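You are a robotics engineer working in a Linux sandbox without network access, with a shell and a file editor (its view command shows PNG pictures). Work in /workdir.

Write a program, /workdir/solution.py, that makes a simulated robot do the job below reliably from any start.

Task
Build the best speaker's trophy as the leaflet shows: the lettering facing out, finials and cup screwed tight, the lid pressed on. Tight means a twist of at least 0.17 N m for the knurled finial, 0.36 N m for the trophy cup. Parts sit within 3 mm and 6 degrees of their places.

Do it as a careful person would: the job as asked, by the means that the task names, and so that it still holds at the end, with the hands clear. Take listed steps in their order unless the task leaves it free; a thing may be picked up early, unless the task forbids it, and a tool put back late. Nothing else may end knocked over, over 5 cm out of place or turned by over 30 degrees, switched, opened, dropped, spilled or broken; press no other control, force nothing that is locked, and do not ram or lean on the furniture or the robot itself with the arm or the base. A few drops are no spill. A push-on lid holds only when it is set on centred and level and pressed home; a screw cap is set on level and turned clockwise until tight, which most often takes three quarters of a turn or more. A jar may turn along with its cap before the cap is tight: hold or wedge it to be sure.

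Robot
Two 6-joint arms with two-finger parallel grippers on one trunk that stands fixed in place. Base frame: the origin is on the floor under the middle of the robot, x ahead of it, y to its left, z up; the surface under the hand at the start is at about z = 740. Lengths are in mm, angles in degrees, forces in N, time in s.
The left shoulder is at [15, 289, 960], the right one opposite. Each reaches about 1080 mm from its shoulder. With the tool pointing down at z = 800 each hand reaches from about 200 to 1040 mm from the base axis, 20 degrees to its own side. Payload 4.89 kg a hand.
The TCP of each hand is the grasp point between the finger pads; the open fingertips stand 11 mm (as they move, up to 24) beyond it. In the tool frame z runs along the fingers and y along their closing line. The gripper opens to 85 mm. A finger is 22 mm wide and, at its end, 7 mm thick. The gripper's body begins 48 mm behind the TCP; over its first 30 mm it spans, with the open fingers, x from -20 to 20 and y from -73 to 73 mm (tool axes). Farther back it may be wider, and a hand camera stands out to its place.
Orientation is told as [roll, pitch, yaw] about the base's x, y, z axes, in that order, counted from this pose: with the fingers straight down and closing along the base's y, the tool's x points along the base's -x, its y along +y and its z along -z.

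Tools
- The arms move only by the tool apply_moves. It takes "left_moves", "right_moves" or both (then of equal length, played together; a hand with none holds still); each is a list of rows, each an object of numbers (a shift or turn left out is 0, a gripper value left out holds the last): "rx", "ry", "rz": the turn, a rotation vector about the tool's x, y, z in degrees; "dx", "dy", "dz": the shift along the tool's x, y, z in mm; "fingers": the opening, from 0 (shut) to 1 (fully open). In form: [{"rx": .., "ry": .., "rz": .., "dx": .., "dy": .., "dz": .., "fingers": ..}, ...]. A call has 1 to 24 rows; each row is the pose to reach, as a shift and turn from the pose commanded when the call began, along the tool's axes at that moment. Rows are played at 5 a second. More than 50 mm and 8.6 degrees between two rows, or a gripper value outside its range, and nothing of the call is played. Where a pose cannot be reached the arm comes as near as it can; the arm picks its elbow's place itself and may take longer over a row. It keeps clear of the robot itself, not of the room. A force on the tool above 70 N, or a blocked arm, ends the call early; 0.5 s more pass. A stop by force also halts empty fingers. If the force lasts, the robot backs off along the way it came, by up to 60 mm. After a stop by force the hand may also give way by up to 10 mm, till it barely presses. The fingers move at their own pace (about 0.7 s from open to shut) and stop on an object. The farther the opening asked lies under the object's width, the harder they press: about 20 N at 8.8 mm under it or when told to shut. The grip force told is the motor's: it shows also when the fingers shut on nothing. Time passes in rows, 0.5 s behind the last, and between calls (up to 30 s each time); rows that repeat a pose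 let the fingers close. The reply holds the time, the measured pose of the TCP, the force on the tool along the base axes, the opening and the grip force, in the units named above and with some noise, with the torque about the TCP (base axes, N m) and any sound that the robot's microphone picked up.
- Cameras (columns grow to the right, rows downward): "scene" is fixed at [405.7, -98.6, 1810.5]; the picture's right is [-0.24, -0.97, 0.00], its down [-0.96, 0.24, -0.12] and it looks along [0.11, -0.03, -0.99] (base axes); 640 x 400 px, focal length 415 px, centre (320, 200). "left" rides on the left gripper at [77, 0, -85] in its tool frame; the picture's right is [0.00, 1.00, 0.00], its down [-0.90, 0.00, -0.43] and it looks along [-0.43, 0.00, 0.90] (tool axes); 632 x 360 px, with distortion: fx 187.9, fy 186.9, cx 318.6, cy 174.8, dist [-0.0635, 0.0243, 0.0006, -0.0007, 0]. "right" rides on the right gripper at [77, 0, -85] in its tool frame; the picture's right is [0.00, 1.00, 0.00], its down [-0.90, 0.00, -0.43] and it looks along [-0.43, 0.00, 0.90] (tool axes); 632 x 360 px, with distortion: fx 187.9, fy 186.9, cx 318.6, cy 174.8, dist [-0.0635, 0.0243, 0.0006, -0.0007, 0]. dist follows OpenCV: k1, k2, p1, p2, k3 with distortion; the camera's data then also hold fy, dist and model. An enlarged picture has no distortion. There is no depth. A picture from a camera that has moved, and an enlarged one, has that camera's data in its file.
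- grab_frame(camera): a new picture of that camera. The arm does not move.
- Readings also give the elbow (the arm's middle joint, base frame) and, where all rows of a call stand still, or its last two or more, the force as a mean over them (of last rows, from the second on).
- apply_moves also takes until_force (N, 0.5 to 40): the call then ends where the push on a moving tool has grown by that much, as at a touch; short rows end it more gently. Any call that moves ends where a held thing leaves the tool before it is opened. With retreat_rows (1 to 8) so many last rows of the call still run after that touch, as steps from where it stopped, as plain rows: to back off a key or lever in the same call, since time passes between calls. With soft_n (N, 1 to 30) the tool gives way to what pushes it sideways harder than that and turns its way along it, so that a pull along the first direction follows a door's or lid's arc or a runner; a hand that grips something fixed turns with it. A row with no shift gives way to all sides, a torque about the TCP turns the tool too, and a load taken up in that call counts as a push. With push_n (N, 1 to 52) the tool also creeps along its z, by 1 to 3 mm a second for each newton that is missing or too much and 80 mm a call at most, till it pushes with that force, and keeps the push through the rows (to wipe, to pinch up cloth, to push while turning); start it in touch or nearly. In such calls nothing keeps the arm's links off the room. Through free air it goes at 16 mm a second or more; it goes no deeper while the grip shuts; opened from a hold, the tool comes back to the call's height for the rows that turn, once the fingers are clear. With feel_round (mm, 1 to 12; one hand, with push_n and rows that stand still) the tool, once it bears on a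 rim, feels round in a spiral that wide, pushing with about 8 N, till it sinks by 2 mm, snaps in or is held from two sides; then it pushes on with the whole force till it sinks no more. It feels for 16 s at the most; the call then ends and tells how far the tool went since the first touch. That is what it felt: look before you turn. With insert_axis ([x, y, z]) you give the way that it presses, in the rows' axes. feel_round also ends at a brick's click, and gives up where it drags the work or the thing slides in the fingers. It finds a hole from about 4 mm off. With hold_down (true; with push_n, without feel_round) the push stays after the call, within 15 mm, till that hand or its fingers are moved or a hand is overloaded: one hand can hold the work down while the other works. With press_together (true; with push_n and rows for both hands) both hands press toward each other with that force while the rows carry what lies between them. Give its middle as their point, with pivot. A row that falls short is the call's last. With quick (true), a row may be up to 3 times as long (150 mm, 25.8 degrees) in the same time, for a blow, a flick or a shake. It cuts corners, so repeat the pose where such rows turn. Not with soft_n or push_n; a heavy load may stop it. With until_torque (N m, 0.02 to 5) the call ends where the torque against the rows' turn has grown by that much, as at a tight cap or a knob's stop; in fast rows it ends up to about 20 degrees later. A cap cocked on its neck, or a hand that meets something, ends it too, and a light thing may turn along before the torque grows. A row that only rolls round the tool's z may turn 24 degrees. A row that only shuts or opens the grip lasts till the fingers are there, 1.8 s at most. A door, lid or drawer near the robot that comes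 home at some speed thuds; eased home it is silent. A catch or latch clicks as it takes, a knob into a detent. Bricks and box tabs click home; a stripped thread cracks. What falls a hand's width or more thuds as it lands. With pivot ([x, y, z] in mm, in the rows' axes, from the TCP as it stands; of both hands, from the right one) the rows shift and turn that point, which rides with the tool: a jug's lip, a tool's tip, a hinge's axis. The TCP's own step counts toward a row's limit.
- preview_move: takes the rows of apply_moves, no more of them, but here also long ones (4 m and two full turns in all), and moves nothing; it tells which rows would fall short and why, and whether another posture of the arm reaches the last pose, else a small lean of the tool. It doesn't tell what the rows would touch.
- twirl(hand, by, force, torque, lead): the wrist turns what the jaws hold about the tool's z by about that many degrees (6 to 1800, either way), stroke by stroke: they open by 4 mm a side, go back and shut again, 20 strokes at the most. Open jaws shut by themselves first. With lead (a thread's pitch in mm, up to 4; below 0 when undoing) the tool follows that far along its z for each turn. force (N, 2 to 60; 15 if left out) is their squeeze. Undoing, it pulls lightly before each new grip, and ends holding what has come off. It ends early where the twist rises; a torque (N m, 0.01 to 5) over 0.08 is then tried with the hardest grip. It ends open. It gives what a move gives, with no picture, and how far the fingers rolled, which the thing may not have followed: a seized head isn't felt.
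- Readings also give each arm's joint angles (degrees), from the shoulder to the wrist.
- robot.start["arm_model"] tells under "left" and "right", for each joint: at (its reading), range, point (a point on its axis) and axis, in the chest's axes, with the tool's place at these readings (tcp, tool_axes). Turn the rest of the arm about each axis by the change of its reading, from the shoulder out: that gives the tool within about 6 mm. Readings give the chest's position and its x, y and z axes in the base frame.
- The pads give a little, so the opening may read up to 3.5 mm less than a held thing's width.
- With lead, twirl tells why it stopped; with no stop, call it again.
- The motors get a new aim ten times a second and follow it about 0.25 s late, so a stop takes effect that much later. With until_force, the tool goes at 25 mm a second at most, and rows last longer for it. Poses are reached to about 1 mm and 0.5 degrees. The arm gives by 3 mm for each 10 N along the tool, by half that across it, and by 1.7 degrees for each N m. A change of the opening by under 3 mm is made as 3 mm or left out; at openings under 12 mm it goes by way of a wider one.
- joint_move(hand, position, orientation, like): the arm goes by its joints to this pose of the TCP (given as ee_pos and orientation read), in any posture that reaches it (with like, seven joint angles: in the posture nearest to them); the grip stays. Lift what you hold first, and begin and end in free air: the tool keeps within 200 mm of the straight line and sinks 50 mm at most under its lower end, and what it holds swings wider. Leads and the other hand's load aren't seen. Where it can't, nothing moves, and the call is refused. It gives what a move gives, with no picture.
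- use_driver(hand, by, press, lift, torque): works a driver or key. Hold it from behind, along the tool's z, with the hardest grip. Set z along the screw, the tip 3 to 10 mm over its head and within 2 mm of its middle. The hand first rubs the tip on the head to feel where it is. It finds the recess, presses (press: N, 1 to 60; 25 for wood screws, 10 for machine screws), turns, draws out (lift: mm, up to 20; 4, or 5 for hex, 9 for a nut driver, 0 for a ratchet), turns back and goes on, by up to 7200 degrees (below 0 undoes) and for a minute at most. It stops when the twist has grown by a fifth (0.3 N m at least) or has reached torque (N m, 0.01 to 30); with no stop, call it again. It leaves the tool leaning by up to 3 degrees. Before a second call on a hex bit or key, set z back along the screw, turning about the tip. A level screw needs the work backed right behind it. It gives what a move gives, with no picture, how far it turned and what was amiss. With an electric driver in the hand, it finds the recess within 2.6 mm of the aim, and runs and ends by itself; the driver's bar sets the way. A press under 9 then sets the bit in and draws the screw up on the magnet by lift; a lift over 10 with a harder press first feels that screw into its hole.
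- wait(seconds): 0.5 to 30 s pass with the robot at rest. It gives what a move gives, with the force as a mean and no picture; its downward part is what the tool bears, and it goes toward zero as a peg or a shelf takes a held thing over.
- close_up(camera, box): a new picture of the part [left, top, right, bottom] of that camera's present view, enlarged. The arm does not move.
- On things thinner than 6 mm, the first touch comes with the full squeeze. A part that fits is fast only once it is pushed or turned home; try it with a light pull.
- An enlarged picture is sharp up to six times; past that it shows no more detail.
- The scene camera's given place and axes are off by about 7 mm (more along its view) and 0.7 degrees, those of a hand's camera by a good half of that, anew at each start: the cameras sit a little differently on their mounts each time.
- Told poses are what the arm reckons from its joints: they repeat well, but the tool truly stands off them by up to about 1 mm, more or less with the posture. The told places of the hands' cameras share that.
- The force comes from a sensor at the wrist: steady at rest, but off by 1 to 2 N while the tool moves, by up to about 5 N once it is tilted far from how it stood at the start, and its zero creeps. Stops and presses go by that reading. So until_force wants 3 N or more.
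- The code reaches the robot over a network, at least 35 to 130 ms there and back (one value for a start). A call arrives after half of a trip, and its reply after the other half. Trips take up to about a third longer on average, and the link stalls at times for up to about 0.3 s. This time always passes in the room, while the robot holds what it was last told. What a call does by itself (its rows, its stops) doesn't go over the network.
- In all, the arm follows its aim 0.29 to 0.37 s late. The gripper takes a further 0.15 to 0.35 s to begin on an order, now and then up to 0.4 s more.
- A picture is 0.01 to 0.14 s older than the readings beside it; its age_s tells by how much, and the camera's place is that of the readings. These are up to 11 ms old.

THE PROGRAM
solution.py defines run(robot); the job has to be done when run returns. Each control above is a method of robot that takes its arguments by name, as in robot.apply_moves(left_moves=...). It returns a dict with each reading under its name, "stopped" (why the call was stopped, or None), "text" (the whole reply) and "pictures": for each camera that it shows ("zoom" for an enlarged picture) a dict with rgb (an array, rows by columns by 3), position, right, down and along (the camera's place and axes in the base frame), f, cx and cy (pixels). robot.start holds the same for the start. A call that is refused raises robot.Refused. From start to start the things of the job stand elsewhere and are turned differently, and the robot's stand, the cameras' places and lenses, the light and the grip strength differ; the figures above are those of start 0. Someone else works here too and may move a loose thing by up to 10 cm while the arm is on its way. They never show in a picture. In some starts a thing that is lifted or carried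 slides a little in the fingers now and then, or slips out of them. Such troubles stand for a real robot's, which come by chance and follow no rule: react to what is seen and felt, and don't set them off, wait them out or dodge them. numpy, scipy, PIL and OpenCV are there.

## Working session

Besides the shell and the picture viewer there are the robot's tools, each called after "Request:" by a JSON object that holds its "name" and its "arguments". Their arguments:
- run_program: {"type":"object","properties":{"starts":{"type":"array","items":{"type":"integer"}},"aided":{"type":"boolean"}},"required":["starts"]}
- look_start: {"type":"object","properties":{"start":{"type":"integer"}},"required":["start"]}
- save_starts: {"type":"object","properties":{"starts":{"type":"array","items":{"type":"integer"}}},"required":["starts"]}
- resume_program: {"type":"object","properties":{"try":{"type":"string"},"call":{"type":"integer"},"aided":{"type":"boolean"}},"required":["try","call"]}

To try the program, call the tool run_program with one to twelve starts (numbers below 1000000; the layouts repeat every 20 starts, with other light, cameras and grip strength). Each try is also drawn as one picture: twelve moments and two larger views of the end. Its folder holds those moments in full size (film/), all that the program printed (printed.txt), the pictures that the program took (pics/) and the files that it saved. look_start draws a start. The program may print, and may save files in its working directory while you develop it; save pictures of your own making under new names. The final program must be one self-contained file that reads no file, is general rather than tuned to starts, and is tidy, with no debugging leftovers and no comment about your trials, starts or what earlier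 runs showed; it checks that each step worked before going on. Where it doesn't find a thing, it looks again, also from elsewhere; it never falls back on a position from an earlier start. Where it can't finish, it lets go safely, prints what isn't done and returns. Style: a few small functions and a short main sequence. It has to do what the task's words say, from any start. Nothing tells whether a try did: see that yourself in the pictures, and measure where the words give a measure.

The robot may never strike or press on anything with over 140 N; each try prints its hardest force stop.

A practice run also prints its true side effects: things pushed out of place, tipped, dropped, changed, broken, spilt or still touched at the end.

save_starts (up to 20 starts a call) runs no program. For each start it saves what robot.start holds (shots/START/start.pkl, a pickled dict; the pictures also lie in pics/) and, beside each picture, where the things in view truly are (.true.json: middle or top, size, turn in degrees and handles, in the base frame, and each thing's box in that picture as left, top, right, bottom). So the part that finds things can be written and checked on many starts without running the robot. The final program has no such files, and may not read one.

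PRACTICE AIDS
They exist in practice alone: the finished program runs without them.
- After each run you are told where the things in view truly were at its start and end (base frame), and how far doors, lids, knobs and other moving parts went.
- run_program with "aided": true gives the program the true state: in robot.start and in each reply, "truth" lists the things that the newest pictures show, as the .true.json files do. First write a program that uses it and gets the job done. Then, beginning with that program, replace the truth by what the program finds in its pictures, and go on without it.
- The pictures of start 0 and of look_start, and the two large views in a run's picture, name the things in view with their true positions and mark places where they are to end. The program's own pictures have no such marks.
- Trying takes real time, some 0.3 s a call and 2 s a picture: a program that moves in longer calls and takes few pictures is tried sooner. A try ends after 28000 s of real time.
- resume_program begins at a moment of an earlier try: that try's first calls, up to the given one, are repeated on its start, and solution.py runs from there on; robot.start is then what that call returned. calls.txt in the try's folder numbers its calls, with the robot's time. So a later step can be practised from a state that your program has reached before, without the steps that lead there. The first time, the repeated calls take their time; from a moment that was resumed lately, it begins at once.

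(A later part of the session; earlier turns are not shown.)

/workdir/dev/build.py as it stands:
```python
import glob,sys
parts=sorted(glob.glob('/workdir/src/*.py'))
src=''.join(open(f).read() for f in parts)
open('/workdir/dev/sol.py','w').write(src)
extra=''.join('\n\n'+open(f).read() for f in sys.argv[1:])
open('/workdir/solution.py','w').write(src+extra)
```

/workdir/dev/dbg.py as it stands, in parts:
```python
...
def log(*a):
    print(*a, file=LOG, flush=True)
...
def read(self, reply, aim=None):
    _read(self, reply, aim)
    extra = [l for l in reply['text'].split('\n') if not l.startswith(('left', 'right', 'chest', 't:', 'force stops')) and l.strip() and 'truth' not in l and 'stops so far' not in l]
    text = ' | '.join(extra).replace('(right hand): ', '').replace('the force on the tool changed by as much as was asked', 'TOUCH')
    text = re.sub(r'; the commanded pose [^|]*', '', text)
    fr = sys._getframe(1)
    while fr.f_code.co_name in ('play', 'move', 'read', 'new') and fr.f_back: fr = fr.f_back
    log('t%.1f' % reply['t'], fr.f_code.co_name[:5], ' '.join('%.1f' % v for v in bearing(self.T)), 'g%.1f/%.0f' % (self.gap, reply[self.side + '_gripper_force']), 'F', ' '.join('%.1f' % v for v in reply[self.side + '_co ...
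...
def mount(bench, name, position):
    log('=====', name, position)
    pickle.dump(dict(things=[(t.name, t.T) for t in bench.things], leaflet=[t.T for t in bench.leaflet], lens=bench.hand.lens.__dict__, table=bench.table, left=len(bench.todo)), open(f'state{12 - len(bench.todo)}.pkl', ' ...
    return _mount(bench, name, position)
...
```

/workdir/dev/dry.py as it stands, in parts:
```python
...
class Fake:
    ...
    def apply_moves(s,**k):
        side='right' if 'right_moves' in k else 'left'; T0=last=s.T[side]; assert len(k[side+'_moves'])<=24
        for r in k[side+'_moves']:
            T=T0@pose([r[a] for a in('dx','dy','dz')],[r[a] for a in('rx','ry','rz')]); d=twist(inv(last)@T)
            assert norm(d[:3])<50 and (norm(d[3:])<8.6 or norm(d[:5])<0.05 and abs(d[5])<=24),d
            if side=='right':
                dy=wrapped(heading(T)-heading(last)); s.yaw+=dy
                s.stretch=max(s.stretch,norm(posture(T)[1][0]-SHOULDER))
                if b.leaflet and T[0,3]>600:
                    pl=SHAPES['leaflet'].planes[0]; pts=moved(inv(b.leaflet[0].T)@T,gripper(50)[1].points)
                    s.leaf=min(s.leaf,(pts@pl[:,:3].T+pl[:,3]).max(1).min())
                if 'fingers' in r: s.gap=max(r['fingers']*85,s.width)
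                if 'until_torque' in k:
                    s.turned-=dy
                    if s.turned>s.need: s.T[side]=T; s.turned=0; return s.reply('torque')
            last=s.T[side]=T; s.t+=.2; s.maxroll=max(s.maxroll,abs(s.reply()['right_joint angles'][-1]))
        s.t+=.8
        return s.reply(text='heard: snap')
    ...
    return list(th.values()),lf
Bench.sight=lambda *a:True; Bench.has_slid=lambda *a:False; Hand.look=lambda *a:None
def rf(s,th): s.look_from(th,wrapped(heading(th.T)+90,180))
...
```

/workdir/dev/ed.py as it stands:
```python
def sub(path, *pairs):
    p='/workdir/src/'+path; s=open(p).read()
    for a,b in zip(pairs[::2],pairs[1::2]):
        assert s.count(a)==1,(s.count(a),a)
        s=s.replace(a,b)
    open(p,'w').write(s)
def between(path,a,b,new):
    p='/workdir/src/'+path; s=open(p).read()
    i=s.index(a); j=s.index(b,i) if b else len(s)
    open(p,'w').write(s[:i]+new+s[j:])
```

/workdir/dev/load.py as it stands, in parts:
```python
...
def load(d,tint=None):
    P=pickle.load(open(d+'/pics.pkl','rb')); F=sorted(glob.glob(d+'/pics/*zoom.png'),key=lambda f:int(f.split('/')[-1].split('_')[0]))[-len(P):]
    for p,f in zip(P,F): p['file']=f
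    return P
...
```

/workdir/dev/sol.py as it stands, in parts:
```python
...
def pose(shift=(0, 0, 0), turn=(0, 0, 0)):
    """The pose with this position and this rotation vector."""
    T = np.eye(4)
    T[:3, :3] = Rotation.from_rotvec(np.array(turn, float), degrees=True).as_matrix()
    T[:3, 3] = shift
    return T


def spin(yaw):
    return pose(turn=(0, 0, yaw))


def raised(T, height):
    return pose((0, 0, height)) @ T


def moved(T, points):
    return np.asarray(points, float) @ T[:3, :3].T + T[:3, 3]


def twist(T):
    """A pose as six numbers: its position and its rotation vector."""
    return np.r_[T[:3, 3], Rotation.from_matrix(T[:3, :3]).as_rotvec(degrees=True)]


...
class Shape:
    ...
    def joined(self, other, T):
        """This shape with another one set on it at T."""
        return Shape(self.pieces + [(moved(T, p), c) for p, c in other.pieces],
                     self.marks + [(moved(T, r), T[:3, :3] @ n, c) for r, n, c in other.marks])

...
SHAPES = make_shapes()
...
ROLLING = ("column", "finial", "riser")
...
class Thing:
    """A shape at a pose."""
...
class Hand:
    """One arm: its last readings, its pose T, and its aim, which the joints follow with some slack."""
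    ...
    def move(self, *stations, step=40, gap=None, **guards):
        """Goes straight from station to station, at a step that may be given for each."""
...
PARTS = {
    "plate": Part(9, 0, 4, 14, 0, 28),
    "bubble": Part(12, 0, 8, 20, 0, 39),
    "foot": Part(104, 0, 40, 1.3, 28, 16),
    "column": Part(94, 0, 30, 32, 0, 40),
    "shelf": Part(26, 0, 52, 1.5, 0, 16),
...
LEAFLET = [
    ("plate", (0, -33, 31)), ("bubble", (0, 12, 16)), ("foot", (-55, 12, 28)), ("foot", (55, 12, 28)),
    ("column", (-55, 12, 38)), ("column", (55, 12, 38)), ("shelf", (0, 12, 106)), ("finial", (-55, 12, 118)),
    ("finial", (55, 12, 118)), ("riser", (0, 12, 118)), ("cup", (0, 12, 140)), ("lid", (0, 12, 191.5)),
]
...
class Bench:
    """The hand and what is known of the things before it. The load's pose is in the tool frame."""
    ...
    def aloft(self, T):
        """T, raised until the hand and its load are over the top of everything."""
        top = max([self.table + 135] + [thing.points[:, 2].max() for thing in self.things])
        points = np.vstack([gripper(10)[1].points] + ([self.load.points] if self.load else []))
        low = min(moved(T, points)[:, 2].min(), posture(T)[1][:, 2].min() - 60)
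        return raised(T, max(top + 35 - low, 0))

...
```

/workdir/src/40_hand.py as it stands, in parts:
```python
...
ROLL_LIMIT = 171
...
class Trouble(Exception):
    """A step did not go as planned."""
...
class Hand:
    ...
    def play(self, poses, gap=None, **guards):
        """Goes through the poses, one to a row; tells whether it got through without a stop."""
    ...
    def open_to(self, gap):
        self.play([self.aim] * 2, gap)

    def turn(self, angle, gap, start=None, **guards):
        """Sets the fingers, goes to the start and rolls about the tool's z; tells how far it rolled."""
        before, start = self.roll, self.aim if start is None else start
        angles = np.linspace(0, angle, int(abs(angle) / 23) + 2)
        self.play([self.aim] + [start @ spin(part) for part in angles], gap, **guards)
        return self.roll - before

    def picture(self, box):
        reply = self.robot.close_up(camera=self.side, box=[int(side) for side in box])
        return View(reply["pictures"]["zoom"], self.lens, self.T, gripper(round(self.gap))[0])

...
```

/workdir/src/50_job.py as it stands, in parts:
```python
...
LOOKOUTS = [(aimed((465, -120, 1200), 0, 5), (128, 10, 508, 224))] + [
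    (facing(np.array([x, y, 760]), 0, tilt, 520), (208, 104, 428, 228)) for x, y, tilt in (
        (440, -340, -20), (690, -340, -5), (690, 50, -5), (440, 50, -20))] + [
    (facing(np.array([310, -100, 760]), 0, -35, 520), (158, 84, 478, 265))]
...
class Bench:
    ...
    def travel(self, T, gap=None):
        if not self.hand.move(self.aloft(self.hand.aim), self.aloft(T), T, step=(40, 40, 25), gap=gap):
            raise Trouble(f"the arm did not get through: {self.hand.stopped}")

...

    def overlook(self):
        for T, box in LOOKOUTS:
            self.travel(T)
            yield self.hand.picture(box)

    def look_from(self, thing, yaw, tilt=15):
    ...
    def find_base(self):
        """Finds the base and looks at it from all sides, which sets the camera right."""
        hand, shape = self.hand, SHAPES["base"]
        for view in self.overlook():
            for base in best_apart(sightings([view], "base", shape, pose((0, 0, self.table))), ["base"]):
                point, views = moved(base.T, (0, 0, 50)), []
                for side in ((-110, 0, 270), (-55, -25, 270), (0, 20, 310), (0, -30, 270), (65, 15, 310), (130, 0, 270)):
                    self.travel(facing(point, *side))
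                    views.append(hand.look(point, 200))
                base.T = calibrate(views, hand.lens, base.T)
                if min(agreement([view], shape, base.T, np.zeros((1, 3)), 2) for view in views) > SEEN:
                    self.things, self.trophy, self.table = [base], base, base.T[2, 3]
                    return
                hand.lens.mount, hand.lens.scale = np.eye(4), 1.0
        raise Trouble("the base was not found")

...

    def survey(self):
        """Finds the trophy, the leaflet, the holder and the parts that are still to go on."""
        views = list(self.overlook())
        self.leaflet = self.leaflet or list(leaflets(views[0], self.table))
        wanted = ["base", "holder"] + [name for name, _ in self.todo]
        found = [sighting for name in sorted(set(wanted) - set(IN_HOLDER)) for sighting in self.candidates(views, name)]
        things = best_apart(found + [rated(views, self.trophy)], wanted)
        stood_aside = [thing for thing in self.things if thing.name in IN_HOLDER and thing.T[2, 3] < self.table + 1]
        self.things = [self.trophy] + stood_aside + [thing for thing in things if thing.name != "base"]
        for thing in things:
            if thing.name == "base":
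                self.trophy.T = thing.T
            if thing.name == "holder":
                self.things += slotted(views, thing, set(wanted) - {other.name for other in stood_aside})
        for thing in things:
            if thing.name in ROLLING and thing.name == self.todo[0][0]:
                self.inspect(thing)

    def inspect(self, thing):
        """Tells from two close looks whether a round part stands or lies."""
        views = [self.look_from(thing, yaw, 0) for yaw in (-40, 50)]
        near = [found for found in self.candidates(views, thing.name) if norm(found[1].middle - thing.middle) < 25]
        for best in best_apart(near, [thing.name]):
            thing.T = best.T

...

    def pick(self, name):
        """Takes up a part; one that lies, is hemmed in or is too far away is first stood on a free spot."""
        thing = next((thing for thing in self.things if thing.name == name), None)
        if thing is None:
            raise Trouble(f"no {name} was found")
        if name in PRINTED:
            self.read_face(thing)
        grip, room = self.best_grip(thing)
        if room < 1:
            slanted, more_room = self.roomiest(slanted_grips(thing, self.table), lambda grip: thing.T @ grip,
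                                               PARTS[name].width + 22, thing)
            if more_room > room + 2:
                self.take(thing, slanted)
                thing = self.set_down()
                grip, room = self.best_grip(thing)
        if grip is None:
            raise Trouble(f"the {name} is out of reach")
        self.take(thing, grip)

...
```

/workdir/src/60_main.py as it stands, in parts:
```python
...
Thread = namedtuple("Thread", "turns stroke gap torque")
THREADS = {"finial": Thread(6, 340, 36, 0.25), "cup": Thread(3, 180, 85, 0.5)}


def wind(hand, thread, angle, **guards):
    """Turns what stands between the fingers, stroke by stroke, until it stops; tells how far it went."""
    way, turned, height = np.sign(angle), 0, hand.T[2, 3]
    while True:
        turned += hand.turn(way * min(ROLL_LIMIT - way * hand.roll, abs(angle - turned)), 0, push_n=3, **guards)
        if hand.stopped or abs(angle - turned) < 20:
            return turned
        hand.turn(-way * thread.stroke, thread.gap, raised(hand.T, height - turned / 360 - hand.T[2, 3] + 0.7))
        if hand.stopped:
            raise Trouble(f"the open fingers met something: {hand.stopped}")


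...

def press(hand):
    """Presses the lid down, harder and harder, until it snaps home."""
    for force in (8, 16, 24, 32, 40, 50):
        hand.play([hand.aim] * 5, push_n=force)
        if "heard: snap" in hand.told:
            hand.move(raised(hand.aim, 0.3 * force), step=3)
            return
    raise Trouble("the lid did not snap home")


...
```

View /workdir/tmp/m.png

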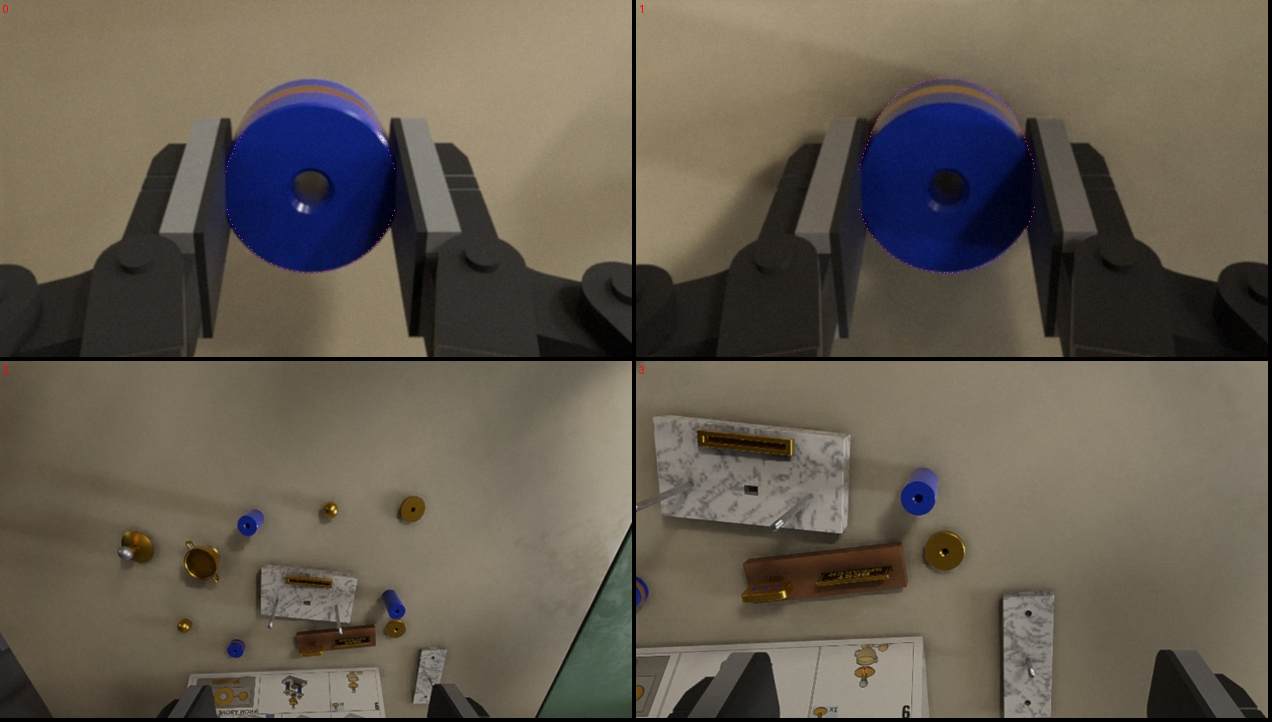

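```bash
cd /workdir/dev; export OMP_NUM_THREADS=1; python - <<'EOF'
from ed import *
between('60_main.py','def wind(','def press(','''def wind(hand, thread, angle, pace, **guards):
    """Turns what stands between the fingers, stroke by stroke, until it stops; tells how far it went."""
    way, turned, height = np.sign(angle), 0, hand.T[2, 3]
    for _ in range(20):
        stroke = way * min(ROLL_LIMIT - way * hand.roll, abs(angle - turned))
        turned += hand.turn(stroke, 0, hand.aim, pace, push_n=3, **guards)
        if hand.stopped or abs(angle - turned) < 10:
            break
        hand.turn(-way * thread.stroke, thread.gap, raised(hand.T, height - turned / 360 - hand.T[2, 3] + 0.7), 23)
    return turned


def screw(hand, thread):
    """Runs the part in the fingers down its thread, then tightens it slowly until the wrist feels the twist."""
    turned = wind(hand, thread, 360 * thread.turns - 35, 23, until_torque=thread.torque)
    if not hand.stopped:
        turned += wind(hand, thread, 540, 3, until_torque=thread.torque)
    if "torque" not in (hand.stopped or "") or turned < 300 * thread.turns:
        wind(hand, thread, -turned - 90, 23)
        raise Trouble("the thread did not run tight")


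''')
sub('40_hand.py','''    def turn(self, angle, gap, start=None, **guards):
        """Sets the fingers, goes to the start and rolls about the tool's z; tells how far it rolled."""
        before, start = self.roll, self.aim if start is None else start
        angles = np.linspace(0, angle, int(abs(angle) / 23) + 2)
''','''    def turn(self, angle, gap, start, pace, **guards):
        """Sets the fingers, goes to the start and rolls about the tool's z; tells how far it rolled."""
        before, angles = self.roll, np.linspace(0, angle, int(abs(angle) / pace) + 2)
''')
sub('50_job.py','''    def overlook(self):
        for T, box in LOOKOUTS:
            self.travel(T)
            yield self.hand.picture(box)
''','''    def overlook(self, roll):
        """Pictures that cover the table; each roll of the hand shows it a little differently."""
        for T, box in LOOKOUTS:
            self.travel(T @ spin(roll))
            yield self.hand.picture(box)
''',
'for view in self.overlook():','for view in self.overlook(0):',
'''    def survey(self):
        """Finds the trophy, the leaflet, the holder and the parts that are still to go on."""
        views = list(self.overlook())
''','''    def survey(self, roll=0):
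        """Finds the trophy, the leaflet, the holder and the parts that are still to go on."""
        views = list(self.overlook(roll))
''',
'''    def pick(self, name):
        """Takes up a part; one that lies, is hemmed in or is too far away is first stood on a free spot."""
        thing = next((thing for thing in self.things if thing.name == name), None)
        if thing is None:
            raise Trouble(f"no {name} was found")
''','''    def pick(self, name):
        """Takes up a part; one that lies, is hemmed in or is too far away is first stood on a free spot."""
        thing = self.find(name)
''',
'''    def inspect(self, thing):''','''    def find(self, name):
        """A part of this name; if none is known, the table is searched again from other angles."""
        for roll in (20, -20, 0):
            if not any(thing.name == name for thing in self.things):
                self.survey(roll)
        for thing in self.things:
            if thing.name == name:
                return thing
        raise Trouble(f"no {name} was found")

    def inspect(self, thing):''')
EOF
cat > x8.py <<'EOF'
_screw = screw
def screw(hand, thread):
    _screw(hand, thread)
    before = hand.roll
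    hand.open_to(thread.gap)
    hand.turn(-30, thread.gap, hand.aim, 10)
    hand.open_to(0)
    for k in range(14):
        hand.play([hand.aim @ spin(1.5)] * 2)
        log('  # probe %.1f' % (hand.roll - before + 30))
    hand.open_to(thread.gap)
EOF
python build.py dbg.py x8.py; sed -i "s/return s.reply('torque')/return s.reply('torque grew')/; s/s.T\[side\]=T; s.turned=0/s.T[side]=T; s.turned=0/" dry.py; python dry.py 3; grep -n 'close_up\|twirl' ../runs/018_start99/calls.txt | tail -22 | tr '\n' ';'; grep -E '=====' -A3 ../runs/018_start99/log.txt | grep -E '=====|^t' | tail -10 | cut -c1-50
```

```text
251:251 707.9 s close_up;254:254 714.6 s close_up;257:257 722.8 s close_up;263:263 738.0 s close_up;266:266 745.1 s close_up;269:269 751.6 s close_up;270:270 752.1 s close_up;277:277 767.9 s close_up;278:278 768.1 s close_up;280:280 773.9 s close_up;283:283 780.8 s close_up;286:286 786.9 s close_up;287:287 787.5 s close_up;302:302 859.7 s twirl;306:306 865.2 s close_up;307:307 865.3 s close_up;309:309 871.7 s close_up;312:312 878.2 s close_up;315:315 884.8 s close_up;316:316 885.4 s close_up;327:327 907.3 s close_up;328:328 907.4 s close_up;t333.9 trave 643.2 223.6 869.0 101.4 -0.0 0.0 g74.
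===== finial (-55, 12, 118)
t372.6 trave 565.2 -440.9 849.1 -16.1 -0.0 -0.2 g4
===== finial (55, 12, 118)
t581.6 trave 482.7 -393.5 849.5 30.8 0.3 -0.1 g46.
===== riser (0, 12, 118)
===== cup (0, 12, 140)
t773.8 trave 521.9 -322.2 845.9 7.9 -0.0 0.1 g74.8
===== lid (0, 12, 191.5)
t871.7 trave 654.1 -388.0 850.5 -15.8 0.3 0.2 g42.Traceback (most recent call last):
  File "/workdir/dev/dry.py", line 56, in <module>
    mount(b,name,pos)
    ~~~~~^^^^^^^^^^^^
  File "/workdir/dev/sol.py", line 1054, in mount
    check(bench, name, place @ spin(-CUP_LEAD * (name == "cup")))
    ~~~~~^^^^^^^^^^^^^^^^^^^^^^^^^^^^^^^^^^^^^^^^^^^^^^^^^^^^^^^^
  File "/workdir/dev/sol.py", line 1020, in check
    thing = bench.look_at_place(name, place)
  File "/workdir/dev/sol.py", line 828, in look_at_place
    self.sight(self.trophy, 10, behind=[(thing.shape, self.trophy.T @ place)])
    ~~~~~~~~~~^^^^^^^^^^^^^^^^^^^^^^^^^^^^^^^^^^^^^^^^^^^^^^^^^^^^^^^^^^^^^^^^
TypeError: <lambda>() got an unexpected keyword argument 'behind'
```

```bash
cd /workdir/dev; sed -i 's/Bench.sight=lambda \*a:True/Bench.sight=lambda *a,**k:True/' dry.py; OMP_NUM_THREADS=1 python dry.py 3; cat x6.py | head -40; cat st8.py | head -20
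```

```text
3  pla2/7 bub9/8 foo*/3 foo*/4 col*/10 col*/11 she*/* fin*/5 fin*/5 ris7/5 cup*/* lid*/12 t588 j171 d798 leaf51 cpu23
def run(robot):
    hand = Hand(robot, 'right'); b = Bench(hand); left = Hand(robot, 'left')
    rng = np.random.default_rng(int(abs(hand.T[0, 3] * 1000 + left.T[1, 3] * 77777)) % 2 ** 31)
    left.move(aimed((380, 470, 1100), 0))
    def truth():
        return [t for t in robot.grab_frame(camera='scene')['truth'] if t['name'] in NAMES]
    def things(tr): return [Thing(NAMES[t['name']], pose(t['centre'][:2] + [t['foot_top_z'][0]], (0, 0, t['yaw']))) for t in tr]
    hand.move(aimed((400, -520, 1150), 0))
    all_ = things(truth())
    b.find_base()
    b.things = all_; b.trophy = [t for t in b.things if t.name == 'base'][0]
    names = ('plate', 'column', 'finial', 'riser', 'cup') if rng.random() < 0.5 else ('bubble', 'foot', 'finial', 'shelf', 'lid')
    todo = [t for n in names for t in [t for t in b.things if t.name == n and norm(t.middle[:2] - (60, -420)) < 850][:2 if n == 'finial' else 1]]
    for th in todo:
        part = PARTS[th.name]
        try:
            grip = b.best_grip(th); T = th.T @ grip
            b.travel(raised(T, 40), part.width + 22)
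            hand.move(T, step=12, until_force=10); hand.open_to(0)
            A = b.aloft(hand.aim); A = raised(A, -30 * rng.random())
            way = b.trophy.middle - th.middle; way[2] = 0; way = way / norm(way)
            if norm((b.trophy.middle - th.middle)[:2]) < 260: way = moved(spin(rng.choice([90, -90])), way)
            tilt = rng.uniform(-25, 10) if th.name != 'foot' else rng.uniform(0, 25)
            A = A @ pose(turn=(0, -tilt, 0))
            hand.move(A, step=35)
            rows = [dict(zip(('dx', 'dy', 'dz'), (A[:3, :3].T @ way * 18 * k).round(2).tolist())) for k in range(1, 6)]
            rows[0]['fingers'] = (part.width + 8) / 85
            hand.read(robot.apply_moves(right_moves=rows))
        except Exception as e:
            log('ERR', th.name, repr(e))
    robot.wait(seconds=3)
    log('SURVEY', len(PICS))
    list(b.overlook())
    seen = {}
    for p in PICS[-5:]:
        for t in p['truth']:
            if t['name'] in NAMES and (t['tilt'] > 3 or NAMES[t['name']] in names): seen[t['name'], t['centre'][0] // 25, t['centre'][1] // 25] = t
    for t in seen.values():
        log('REST', NAMES[t['name']], t['centre'], t['tilt'], t['yaw'], t['foot_top_z'])
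    for t in seen.values():
STATE={'things': [('base', [[0.17234396640890692, 0.9850365676940588, -0.0007194080575003008, 630.4564329286524], [-0.9850365029761362, 0.17234326768058877, -0.000941217148845622, -146.48069336996673], [-0.0008031481743283328, 0.0008708562938570883, 0.9999992982809163, 740.3873245439324], [0.0, 0.0, 0.0, 1.0]]), ('riser', [[0.34202014332566877, 0.9396926207859083, 0.0, 650.0], [-0.9396926207859083, 0.34202014332566877, 0.0, -294.0], [0.0, 0.0, 0.9999999999999999, 740.403468181109], [0.0, 0.0, 0.0, 1.0]]), ('finial', [[0.24192189559966765, 0.9702957262759965, 0.0, 678.0], [-0.9702957262759965, 0.24192189559966765, 0.0, -384.0], [0.0, 0.0, 1.0, 740.403468181109], [0.0, 0.0, 0.0, 1.0]]), ('finial', [[0.7193398003386513, -0.6946583704589973, 0.0, 499.0], [0.6946583704589973, 0.7193398003386513, 0.0, -414.0], [0.0, 0.0, 1.0, 740.403468181109], [0.0, 0.0, 0.0, 1.0]]), ('cup', [[0.9510565162951536, 0.30901699437494745, 0.0, 624.0], [-0.30901699437494745, 0.9510565162951536, 0.0, -507.0], [0.0, 0.0, 1.0, 740.403468181109], [0.0, 0.0, 0.0, 1.0]]), ('lid', [[0.6946583704589974, -0.7193398003386512, 0.0, 562.0], [0.7193398003386512, 0.6946583704589974, 0.0, -312.0], [0.0, 0.0, 1.0, 740.403468181109], [0.0, 0.0, 0.0, 1.0]]), ('holder', [[0.08715574274765803, 0.9961946980917454, 0.0, 757.0], [-0.9961946980917454, 0.08715574274765803, 0.0, -182.0], [0.0, 0.0, 0.9999999999999999, 740.403468181109], [0.0, 0.0, 0.0, 1.0]])], 'mount': [[0.9999831450349764, 0.005734613157374738, 0.0009076661791293852, 0.2626352831724986], [-0.005732387738865995, 0.9999806033522114, -0.0024357032164472503, -2.8711156738762065], [-0.0009216163891606974, 0.002430459068278504, 0.999996621740268, 4.436291698500418], [0.0, 0.0, 0.0, 1.0]], 'scale': 0.9959344437816184, 'tint': [0.09991168975830078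, 0.16635346412658691], 'table': 740.403468181109}
```

```bash
cd /workdir/dev; cat > res.py <<'EOF'
"""res.py RUN STEP [N]: writes resume.py, which goes on at that step for N steps; prints the call to resume from."""
import sys,pickle,re
d,step=sys.argv[1],int(sys.argv[2]); n=int(sys.argv[3]) if len(sys.argv)>3 else 12
state=open(f'../runs/{d}/state{step}.pkl','rb').read()
L=open(f'../runs/{d}/log.txt').read().split('=====')
t=float(re.findall(r'^t([\d.]+) ',L[step+1],re.M)[0])
calls=[l.split() for l in open(f'../runs/{d}/calls.txt')]
print('call',max(int(c[0]) for c in calls if c[0].isdigit() and c[3]=='apply_moves' and float(c[1])<t-0.3))
open('resume.py','w').write(f'''
def restore(robot):
    S = pickle.loads(bytes.fromhex("{state.hex()}"))
    b = Bench(Hand(robot, "right")); b.hand.lens.__dict__ = S["lens"]; b.table = S["table"]
    b.things = [Thing(n, T) for n, T in S["things"]]; b.leaflet = [Thing("leaflet", T) for T in S["leaflet"]]
    b.trophy = next(t for t in b.things if t.name == "base")
    for name, position in LEAFLET[:{step}]: b.trophy.shape = b.trophy.shape.joined(SHAPES[name], pose(position))
    b.todo = LEAFLET[{step}:]
    return b
def run(robot):
    b = restore(robot)
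    for _ in range({min(n,12-step)}):
        mount(b, *b.todo[0]); b.todo.pop(0)
''')
EOF
python res.py 018_start99 8 3; python build.py dbg.py x8.py resume.py
```

```text
call 215
```

Request:
{"name": "resume_program", "arguments": {"try": "018_start99", "call": 215, "aided": true}}

```text
start 99: the program ran to its end; ended at 870 s after 127 calls; force stops 0; side effects: none; picture: runs/019_start99/film.png
truly, at the start (base frame, mm): trophy base middle [447.0, -74.0, 806.0], turned 62.0 degrees; engraved plate middle [688.0, -132.0, 761.0], turned -91.0 degrees; speech bubble middle [686.0, -214.0, 771.0], turned -91.0 degrees; column foot middle [531.0, 87.0, 745.0], turned -34.0 degrees; trophy column middle [619.0, -255.0, 774.0], turned 14.0 degrees; column foot middle [403.0, 207.0, 745.0], turned -164.0 degrees; trophy column middle [569.0, -92.0, 774.0], turned -37.0 degrees; marble shelf middle [643.0, 221.0, 762.0], turned -79.0 degrees; short riser middle [288.0, -276.0, 751.0], turned 131.0 degrees; knurled finial middle [564.0, -441.0, 753.0], turned 68.0 degrees; knurled finial middle [572.0, -181.0, 753.0], turned 72.0 degrees; trophy cup middle [522.0, -323.0, 769.0], turned -171.0 degrees; trophy lid middle [652.0, -389.0, 769.0], turned -5.0 degrees; leaflet middle [852.0, -79.0, 873.0], turned -85.0 degrees; plate holder middle [687.0, -164.0, 748.0], turned -91.0 degrees
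truly, at the end (base frame, mm): trophy base middle [445.0, -75.0, 806.0], turned 58.0 degrees; engraved plate middle [474.0, -92.0, 788.0], turned 58.0 degrees; speech bubble middle [435.0, -69.0, 783.0], turned 58.0 degrees; column foot middle [464.0, -22.0, 773.0], turned -20.0 degrees; trophy column middle [465.0, -22.0, 812.0], turned 44.0 degrees; column foot middle [406.0, -115.0, 773.0], turned 180.0 degrees; trophy column middle [406.0, -115.0, 812.0], turned -24.0 degrees; marble shelf middle [436.0, -68.0, 868.0], turned -122.0 degrees; short riser middle [436.0, -68.0, 869.0], turned 163.0 degrees; knurled finial middle [464.0, -22.0, 871.0], turned 55.0 degrees; knurled finial middle [406.0, -115.0, 871.0], turned 61.0 degrees; trophy cup middle [436.0, -68.0, 909.0], turned -133.0 degrees; trophy lid middle [652.0, -389.0, 769.0], turned -5.0 degrees
```

```bash
cd /workdir; grep -B2 '# wind' runs/019_start99/log.txt | cut -c1-170; grep -B1 '# probe' runs/019_start99/log.txt | grep -v '^--' | awk '/^t/{q=$17} /probe/{printf "%s:%s ", $3, q} END{print ""}'; grep -E 'sight trophy|check' runs/019_start99/log.txt; cat runs/019_start99/film/../printed.txt
```

```text
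t661.9 turn 461.1 -22.0 886.8 200.2 0.1 0.2 g36.7/0 F 0.0 1.2 -0.1 Q -0.13 0.02 0.01 j-169 
t666.5 turn 463.4 -21.9 886.4 -53.3 0.2 0.2 g24.5/38 F 4.1 1.1 3.3 Q -0.25 -0.07 0.00 j84 
  # wind 2124
t671.7 turn 462.0 -22.0 886.1 -96.4 -0.1 0.2 g24.1/38 F 0.4 1.6 0.2 Q -0.16 -0.03 -0.25 j128 !! stopped in row 17 the torque grew by the amount asked
  # wind 43
--
t830.9 turn 436.1 -68.5 931.6 36.9 0.1 0.2 g85.3/0 F 0.7 1.5 -0.9 Q -0.17 0.09 -0.01 j-9 
t834.1 turn 436.3 -68.1 931.4 -73.7 0.1 0.2 g52.7/38 F -0.1 1.3 2.3 Q -0.13 0.01 0.05 j102 
  # wind 1045
t838.4 turn 436.4 -68.2 931.3 -114.8 0.1 0.1 g52.7/38 F 0.7 1.1 0.2 Q -0.02 0.08 -0.31 j143 !! stopped in row 17 the torque grew by the amount asked
  # wind 41
0.4:0.27 1.8:0.31 3.4:0.32 4.6:0.33 6.1:0.31 7.5:0.36 9.1:0.42 10.5:0.40 12.0:0.46 13.7:0.49 15.0:0.39 16.6:0.43 18.0:0.37 19.7:0.39 -0.2:0.60 1.1:0.56 2.5:0.71 3.8:0.63 5.4:0.79 6.7:0.91 8.3:0.96 9.6:0.95 11.0:1.01 12.5:0.82 14.1:0.79 15.5:0.99 17.0:1.09 18.4:1.09 
  # 2 sight trophy 0.81 d [-0.3 -0.3  0. ] yaw 0.2 rot 0.0
  # 5 sight trophy 0.82 d [ 0.1  0.3 -0. ] yaw -0.1 rot 0.0
  # 5 check finial 1.00 d [-0.6  0.  -0.5] yaw -0.0 rot 0.7
  # check 
  # 11 sight trophy 0.80 d [-0.7 -0.2  0. ] yaw 0.3 rot 0.0
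  # 14 sight trophy 0.84 d [ 0. -0. -0.] yaw -0.3 rot 0.0
  # 14 check riser 0.88 d [ 0.3  0.1 -0.2] yaw -0.2 rot 0.0
  # check 
  # 17 sight trophy 0.77 d [ 0.5  0.1 -0. ] yaw 0.0 rot 0.0
  # 20 sight trophy 0.84 d [-0.8 -0.2 -0. ] yaw -3.8 rot 0.0
  # 20 check cup 0.58 d [ 0.3 -0.4 -0.8] yaw -3.0 rot 0.1
  # check 
```

```bash
cd /workdir; for f in runs/0*/log.txt; do awk -v f=$f '/=====/{p=$2} /left the tool/{print substr(f,6,11), p, "from", prev, "to", $3,$4,$5, "row", $(22)} /^t/{prev=$3" "$4" "$5}' $f; done | head -30; grep -l 'left the tool' runs/*/log.txt | wc -l; grep -h REST runs/01[34]*/log.txt | awk '{print $2, $6}' | sort | uniq -c | awk '{printf "%s:%s(x%s) ", $2,$3,$1}'
```

```text
009_start24 Step(name='finial', from -96.2 897.8 -42.2 to -97.7 900.8 -103.9 row 7
009_start25 Step(name='finial', from -173.7 918.0 137.8 to -173.7 926.1 58.3 row 8
013_start46  from  to 4 stopped in row measured
013_start46  from  to row 5 (right row 529.4
013_start46  from  to 5 stopped in row measured
013_start46  from  to row 5 (right row 78.1
013_start46  from  to 3 stopped in row measured
013_start46  from  to row 5 (right row 522.5
013_start64  from  to 4 stopped in row measured
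013_start64  from  to row 4 (right row 479.7
013_start64  from  to 6 stopped in row measured
013_start64  from  to row 6 (right row 568.3
013_start64  from  to 6 stopped in row measured
013_start64  from  to row 4 (right row 160.1
014_start50  from 644.5 -398.6 790.7 to 644.8 -398.4 910.4 row row
014_start65  from 327.9 -388.2 789.2 to 328.2 -388.6 864.2 row row
017_start80 shelf from 719.2 67.7 781.5 to 719.4 66.9 931.4 row row
017_start80 shelf from 719.4 66.9 931.4 to in put the row tool;
7
bubble:10(x1) bubble:109(x1) bubble:112(x1) bubble:13(x1) bubble:60(x1) bubble:81(x1) bubble:90(x2) column:0(x6) column:90(x4) cup:180(x1) cup:74(x4) finial:0(x11) finial:141(x1) finial:142(x1) finial:164(x1) finial:90(x8) foot:0(x12) lid:0(x6) plate:90(x4) plate:92(x1) riser:0(x2) riser:180(x3) shelf:0(x6) 
```

```bash
cd /workdir/dev; python - <<'EOF'
from ed import *
sub('60_main.py','Thread(6, 340, 36, 0.25)','Thread(6, 340, 36, 0.3)','wind(hand, thread, 540, 3,','wind(hand, thread, 180, 3,')
EOF
cat > x9.py <<'EOF'
_put = Bench.put
DONE = set()
def put(self, place):
    name, step, hand = self.load.name, len(self.todo), self.hand
    if step not in DONE:
        DONE.add(step)
        rng = np.random.default_rng(int(abs(hand.T[0, 3] * 1000)))
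        if name in ('plate', 'bubble', 'cup', 'lid'):
            self.travel(self.aloft(self.trophy.T @ place @ inv(self.load.T)))
            raise Trouble('forced slide')
        if name in ROLLING:
            way = self.trophy.middle - hand.T[:3, 3]; way[2] = 0; far = norm(way); way = way / far
            if far < 230: way = moved(spin(rng.choice([90, -90])), way)
            A = raised(hand.aim, rng.uniform(40, 110)) @ pose(turn=(0, rng.uniform(12, 28) * rng.choice([-1, 1]), 0))
            hand.move(A, step=35)
            rows = [dict(zip(('dx', 'dy', 'dz'), (A[:3, :3].T @ (way * 8 * k + (0, 0, 5 * k))).round(2).tolist())) for k in range(1, 6)]
            rows[0]['fingers'] = (PARTS[name].width + 8) / 85
            hand.read(hand.robot.apply_moves(right_moves=rows)); hand.open_to(0)
            raise Trouble('forced drop')
    return _put(self, place)
Bench.put = put
EOF
python build.py dbg.py x9.py
```

```text
(no output)
```

Request:
{"name": "run_program", "arguments": {"starts": [91,92,95,96], "aided": true}}

```text
start 91: the program ran to its end; ended at 1794 s after 613 calls; force stops 0; side effects: none; picture: runs/020_start91/film.png
truly, at the start (base frame, mm): trophy base middle [593.0, -142.0, 806.0], turned -91.0 degrees; engraved plate middle [688.0, -61.0, 761.0], turned -85.0 degrees; speech bubble middle [695.0, -143.0, 771.0], turned -85.0 degrees; column foot middle [547.0, 33.0, 745.0], turned 14.0 degrees; trophy column middle [584.0, 185.0, 774.0], turned -1.0 degrees; column foot middle [576.0, 115.0, 745.0], turned 161.0 degrees; trophy column middle [728.0, 109.0, 774.0], turned 12.0 degrees; marble shelf middle [375.0, 29.0, 762.0], turned -108.0 degrees; short riser middle [483.0, -289.0, 751.0], turned 76.0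 degrees; knurled finial middle [481.0, -203.0, 753.0], turned 111.0 degrees; knurled finial middle [429.0, -309.0, 753.0], turned -5.0 degrees; trophy cup middle [573.0, -301.0, 769.0], turned 3.0 degrees; trophy lid middle [393.0, -235.0, 769.0], turned 80.0 degrees; plate holder middle [691.0, -93.0, 748.0], turned -85.0 degrees; leaflet middle [839.0, -136.0, 873.0], turned -90.0 degrees
truly, at the end (base frame, mm): trophy base middle [593.0, -141.0, 806.0], turned -92.0 degrees; engraved plate middle [561.0, -141.0, 788.0], turned -92.0 degrees; speech bubble middle [606.0, -141.0, 783.0], turned 88.0 degrees; column foot middle [604.0, -197.0, 773.0], turned -77.0 degrees; trophy column middle [604.0, -197.0, 812.0], turned 4.0 degrees; column foot middle [607.0, -87.0, 773.0], turned -79.0 degrees; trophy column middle [607.0, -87.0, 812.0], turned -51.0 degrees; marble shelf middle [606.0, -142.0, 868.0], turned -92.0 degrees; short riser middle [483.0, -289.0, 751.0], turned 76.0 degrees; knurled finial middle [607.0, -87.0, 871.0], turned -145.0 degrees; knurled finial middle [489.0, -348.0, 753.0], turned -81.0 degrees; trophy cup middle [572.0, -300.0, 769.0], turned 2.0 degrees; trophy lid middle [393.0, -235.0, 769.0], turned 80.0 degrees
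Trying the plate again: forced slide.
Trying the bubble again: forced slide.
Trying the column again: forced drop.
Trying the column again: forced drop.
Trying the finial again: forced drop.
Trying the finial again: the thread did not run tight.
Trying the finial again: the hand met something on its way down to the finial.
Trying the finial again: the hand met something on its way down to the finial.
Trying the finial again: the hand met something on its way down to the finial.
Trying the finial again: the hand met something on its way down to the finial.
Trying the finial again: the hand met something on its way down to the finial.
Trying the finial again: the hand met something on its way down to the finial.
Trying the finial again: the hand met something on its way down to the finial.
Trying the finial again: the hand met something on its way down to the finial.
Stopped: the finial could not be mounted. Not done: finial, riser, cup, lid.

start 92: the program ran to its end; ended at 978 s after 348 calls; force stops 0; side effects: none; picture: runs/020_start92/film.png
truly, at the start (base frame, mm): trophy base middle [526.0, -86.0, 806.0], turned -89.0 degrees; engraved plate middle [663.0, -63.0, 761.0], turned -116.0 degrees; speech bubble middle [627.0, -136.0, 771.0], turned -116.0 degrees; column foot middle [391.0, 9.0, 745.0], turned 98.0 degrees; trophy column middle [546.0, 70.0, 774.0], turned 124.0 degrees; column foot middle [419.0, -93.0, 745.0], turned -35.0 degrees; trophy column middle [566.0, 172.0, 774.0], turned -100.0 degrees; marble shelf middle [645.0, 190.0, 762.0], turned 86.0 degrees; short riser middle [559.0, -233.0, 751.0], turned 76.0 degrees; knurled finial middle [444.0, -301.0, 753.0], turned -15.0 degrees; knurled finial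 middle [583.0, -379.0, 753.0], turned 32.0 degrees; trophy cup middle [393.0, -219.0, 769.0], turned 117.0 degrees; trophy lid middle [689.0, -248.0, 769.0], turned 77.0 degrees; plate holder middle [649.0, -91.0, 748.0], turned -116.0 degrees; leaflet middle [849.0, -213.0, 873.0], turned -86.0 degrees
truly, at the end (base frame, mm): trophy base middle [526.0, -86.0, 806.0], turned -89.0 degrees; engraved plate middle [493.0, -87.0, 788.0], turned -89.0 degrees; speech bubble middle [538.0, -86.0, 783.0], turned -89.0 degrees; column foot middle [538.0, -31.0, 773.0], turned 113.0 degrees; trophy column middle [618.0, 6.0, 755.0], turned 97.0 degrees; column foot middle [539.0, -141.0, 773.0], turned 142.0 degrees; trophy column middle [566.0, 172.0, 774.0], turned -100.0 degrees; marble shelf middle [645.0, 190.0, 762.0], turned 86.0 degrees; short riser middle [559.0, -233.0, 751.0], turned 76.0 degrees; knurled finial middle [444.0, -301.0, 753.0], turned -15.0 degrees; knurled finial middle [583.0, -379.0, 753.0], turned 32.0 degrees; trophy cup middle [393.0, -219.0, 769.0], turned 117.0 degrees; trophy lid middle [689.0, -248.0, 769.0], turned 77.0 degrees; plate holder middle [649.0, -92.0, 748.0], turned -116.0 degrees
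Trying the plate again: forced slide.
Trying the bubble again: forced slide.
Trying the column again: forced drop.
Trying the column again: the hand met something on its way down to the column.
Trying the column again: the hand met something on its way down to the column.
Trying the column again: the hand met something on its way down to the column.
Trying the column again: the hand met something on its way down to the column.
Trying the column again: the hand met something on its way down to the column.
Trying the column again: the hand met something on its way down to the column.
Stopped: the column could not be mounted. Not done: column, column, shelf, finial, finial, riser, cup, lid.

start 95: the program ran to its end; ended at 1159 s after 418 calls; force stops 0; side effects: none; picture: runs/020_start95/film.png
truly, at the start (base frame, mm): trophy base middle [567.0, -94.0, 806.0], turned -93.0 degrees; engraved plate middle [711.0, -43.0, 761.0], turned -81.0 degrees; speech bubble middle [723.0, -124.0, 771.0], turned -81.0 degrees; column foot middle [402.0, -149.0, 745.0], turned 173.0 degrees; trophy column middle [520.0, -247.0, 774.0], turned -138.0 degrees; column foot middle [466.0, -1.0, 745.0], turned 109.0 degrees; trophy column middle [399.0, 148.0, 774.0], turned 78.0 degrees; marble shelf middle [697.0, 114.0, 762.0], turned -97.0 degrees; short riser middle [366.0, -349.0, 751.0], turned -173.0 degrees; knurled finial middle [439.0, -320.0, 753.0], turned -129.0 degrees; knurled finial middle [687.0, -225.0, 753.0], turned -154.0 degrees; trophy cup middle [606.0, -294.0, 769.0], turned 56.0 degrees; trophy lid middle [622.0, -428.0, 769.0], turned -65.0 degrees; plate holder middle [716.0, -74.0, 748.0], turned -81.0 degrees; leaflet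 middle [872.0, -107.0, 873.0], turned -90.0 degrees
truly, at the end (base frame, mm): trophy base middle [567.0, -94.0, 806.0], turned -93.0 degrees; engraved plate middle [534.0, -92.0, 788.0], turned -93.0 degrees; speech bubble middle [579.0, -95.0, 783.0], turned -93.0 degrees; column foot middle [576.0, -149.0, 773.0], turned 75.0 degrees; trophy column middle [582.0, -39.0, 812.0], turned -113.0 degrees; column foot middle [582.0, -39.0, 773.0], turned 78.0 degrees; trophy column middle [371.0, 201.0, 755.0], turned 48.0 degrees; marble shelf middle [697.0, 114.0, 762.0], turned -97.0 degrees; short riser middle [366.0, -349.0, 751.0], turned -173.0 degrees; knurled finial middle [439.0, -320.0, 753.0], turned -129.0 degrees; knurled finial middle [687.0, -225.0, 753.0], turned -154.0 degrees; trophy cup middle [606.0, -294.0, 769.0], turned 56.0 degrees; trophy lid middle [622.0, -428.0, 769.0], turned -65.0 degrees
Trying the plate again: forced slide.
Trying the plate again: the plate is not where it was.
Trying the bubble again: forced slide.
Trying the column again: forced drop.
Trying the column again: forced drop.
Trying the column again: the arm did not get through: stopped in row 6 (right hand): the held thing left the tool; the commanded pose is now the measured one.
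Trying the column again: the arm did not get through: None.
Trying the column again: the arm did not get through: None.
Trying the column again: the arm did not get through: None.
Trying the column again: the arm did not get through: None.
Trying the column again: the arm did not get through: None.
Stopped: the column could not be mounted. Not done: column, shelf, finial, finial, riser, cup, lid.

start 96: the program ran to its end; ended at 1166 s after 399 calls; force stops 0; side effects: none; picture: runs/020_start96/film.png
truly, at the start (base frame, mm): trophy base middle [593.0, -85.0, 806.0], turned -91.0 degrees; engraved plate middle [689.0, -31.0, 761.0], turned -92.0 degrees; speech bubble middle [686.0, -113.0, 771.0], turned -92.0 degrees; column foot middle [445.0, 127.0, 745.0], turned -107.0 degrees; trophy column middle [384.0, 39.0, 774.0], turned 53.0 degrees; column foot middle [504.0, 57.0, 745.0], turned -69.0 degrees; trophy column middle [633.0, 83.0, 774.0], turned 176.0 degrees; marble shelf middle [744.0, 129.0, 762.0], turned 166.0 degrees; short riser middle [569.0, -345.0, 751.0], turned 117.0 degrees; knurled finial middle [621.0, -289.0, 753.0], turned -156.0 degrees; knurled finial middle [363.0, -129.0, 753.0], turned -43.0 degrees; trophy cup middle [418.0, -45.0, 769.0], turned 52.0 degrees; trophy lid middle [578.0, -222.0, 769.0], turned -90.0 degrees; plate holder middle [688.0, -63.0, 748.0], turned -92.0 degrees; leaflet middle [845.0, -164.0, 873.0], turned -95.0 degrees
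truly, at the end (base frame, mm): trophy base middle [605.0, -90.0, 806.0], turned -84.0 degrees; engraved plate middle [574.0, -93.0, 788.0], turned -84.0 degrees; speech bubble middle [616.0, -88.0, 783.0], turned -84.0 degrees; column foot middle [611.0, -34.0, 773.0], turned -100.0 degrees; trophy column middle [611.0, -34.0, 812.0], turned 61.0 degrees; column foot middle [623.0, -143.0, 773.0], turned -165.0 degrees; trophy column middle [688.0, 123.0, 767.0], turned 135.0 degrees; marble shelf middle [744.0, 129.0, 762.0], turned 166.0 degrees; short riser middle [569.0, -345.0, 751.0], turned 117.0 degrees; knurled finial middle [621.0, -289.0, 753.0], turned -156.0 degrees; knurled finial middle [363.0, -129.0, 753.0], turned -43.0 degrees; trophy cup middle [418.0, -45.0, 769.0], turned 52.0 degrees; trophy lid middle [578.0, -222.0, 769.0], turned -90.0 degrees; plate holder middle [688.0, -63.0, 748.0], turned -92.0 degrees; leaflet middle [845.0, -164.0, 873.0], turned -95.0 degrees
Trying the plate again: forced slide.
Trying the bubble again: forced slide.
Trying the column again: forced drop.
Trying the column again: the hand met something on its way down to the column.
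Trying the column again: the column is not where it was.
Trying the column again: the hand met something on its way down to the column.
Trying the column again: the hand met something on its way down to the column.
Trying the column again: the column is not where it was.
Trying the column again: the hand met something on its way down to the column.
Trying the column again: the hand met something on its way down to the column.
Trying the column again: the column is not where it was.
Trying the column again: the hand met something on its way down to the column.
Stopped: the column could not be mounted. Not done: column, shelf, finial, finial, riser, cup, lid.
```

```bash
cd /workdir; sed -n '/===== bubble/,/===== foot/p' runs/020_start91/log.txt | grep -E '#' | cut -c1-150; echo ------; sed -n '/===== column/,$p' runs/020_start92/log.txt | grep -vE 'trave|scores' | sed -n 12,34p | cut -c1-220
```

```text
  # 30 sight bubble 0.86 d [ 0.6  0.9 -0. ] yaw -2.4 rot 0.0
  # print_contrast 0.48
  # roomiest room 8.9 [ 695. -143.  789.   92.    0.   -0.]
  #> take ('bubble', array([ 695.4, -142.8,  770.9]))
  # 31 sight bubble 0.96 d [-0.5  0.4 -0. ] yaw 2.5 rot 0.0
  # 32 take bubble 0.93 d [ 0.2  0.  -0. ] yaw -0.0 rot 0.0
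  # pick 
  # roomiest room 8.5 [ 605. -143.  801.   89.    0.   -0.]
  #> set_down 
  # roomiest room 15.0 [ 620. -440.  785.  -30.    0.    0.]
  # 33 still bubble 0.87 d [0. 0. 0.] yaw 0.0 rot 0.0
  # lower 0.1
  # set_down [ 620.   -440.    739.88    0.      0.    150.  ]
  # scores col0.99* ris0.97* foo0.96* foo0.95* fin0.95* col0.89* she0.88* fin0.86* lid0.82* hol0.73* cup0.72* bas0.68* col0.45 ris0.40 fin0.35
  # survey base(593,-143) bubble(620,-440) column(728,108) riser(483,-290) foot(576,114) foot(548,32) finial(430,-310) column(584,184) shelf(375,28) f
  # recover 
  # 40 sight bubble 0.86 d [ 0.3 -0.9 -0. ] yaw -1.4 rot 0.0
  # print_contrast 0.49
  # roomiest room 15.0 [ 620. -441.  785.  -31.    0.   -0.]
  #> take ('bubble', array([ 620.3, -440.9,  766.9]))
  # 41 sight bubble 0.95 d [ 0.1  0.5 -0. ] yaw 1.5 rot 0.0
  # 42 take bubble 0.89 d [ 0.2  0.  -0. ] yaw -0.0 rot 0.0
  # pick 
  # roomiest room 8.6 [ 605. -143.  801.  -91.   -0.    0.]
  # 43 sight trophy 0.85 d [-0.1  1.1 -0. ] yaw -0.0 rot 0.0
  # 44 still bubble 0.86 d [0. 0. 0.] yaw 0.0 rot 0.0
  # lower -0.2
  # put 
  # 46 sight trophy 0.77 d [ 0.2 -0.5  0. ] yaw -0.0 rot 0.0
  # 46 check bubble 0.93 d [-0.1  0.6 -0.5] yaw -0.0 rot 0.1
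  # check 
------
t422.1 put 506.0 75.5 901.1 31.7 21.5 0.0 g38.7/0 F 0.8 0.0 -0.2 Q 0.03 0.12 0.01 j5 
t423.8 open_ 506.1 75.4 901.1 31.7 21.5 0.0 g0.0/29 F 1.1 -0.3 -0.2 Q 0.07 0.16 0.03 j5 
t425.6 let_g 505.7 75.3 951.3 31.7 21.5 0.0 g0.0/29 F -0.1 0.0 -0.3 Q 0.01 -0.01 -0.03 j5 
  # survey base(527,-87) finial(446,-302) column(619,7)! finial(583,-379) column(568,172) shelf(646,190) lid(690,-249) riser(560,-233) cup(394,-219) holder(650,-92) leaflet(850,-214)
  # 72 sight trophy 0.78 d [-0.2  0.8  0. ] yaw -0.4 rot 0.0
  # 72 check column 0.04 d [0.4 0.  1.1] yaw -0.0 rot 1.1
  # 74 sight trophy 0.78 d [-0.1 -0.2  0. ] yaw 0.2 rot 0.0
  # 74 check column 0.05 d [0.4 0.1 0. ] yaw -0.0 rot 0.4
  # 76 sight trophy 0.73 d [-0.2  0.1 -0. ] yaw -0.0 rot 0.0
  # 76 check column 0.02 d [ 0.3 -0.1 -0. ] yaw 0.0 rot 1.7
  # recover 
  # roomiest room -inf None
  # roomiest room -13.3 [602.   5. 767.   7.  45.  -0.]
  #> take ('column', array([618.8,   7.2, 755.5]))
  # 77 sight column 0.88 d [-0.7  0.5  0. ] yaw -0.0 rot 0.0
t507.9 take 602.5 5.6 819.6 7.5 44.2 -0.3 g51.8/0 F 2.0 0.2 2.2 Q -0.07 0.32 0.02 j19 !! stopped in row 3 TOUCH
  # TROUBLE in take the hand met something on its way down to the column
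t509.6 let_g 601.3 5.2 870.4 7.3 45.0 -0.2 g51.8/0 F 0.4 0.4 -0.4 Q -0.04 0.06 -0.10 j19 
  # survey base(527,-87) column(618,7)! finial(445,-302) column(566,172) finial(584,-380) shelf(646,190) lid(690,-249) riser(560,-233) holder(650,-92) cup(394,-219) leaflet(850,-214)
  # recover 
  # roomiest room -inf None
  # roomiest room -12.6 [602.   5. 767. 187. -45.   0.]
  #> take ('column', array([618.3,   6.8, 755.6]))
```

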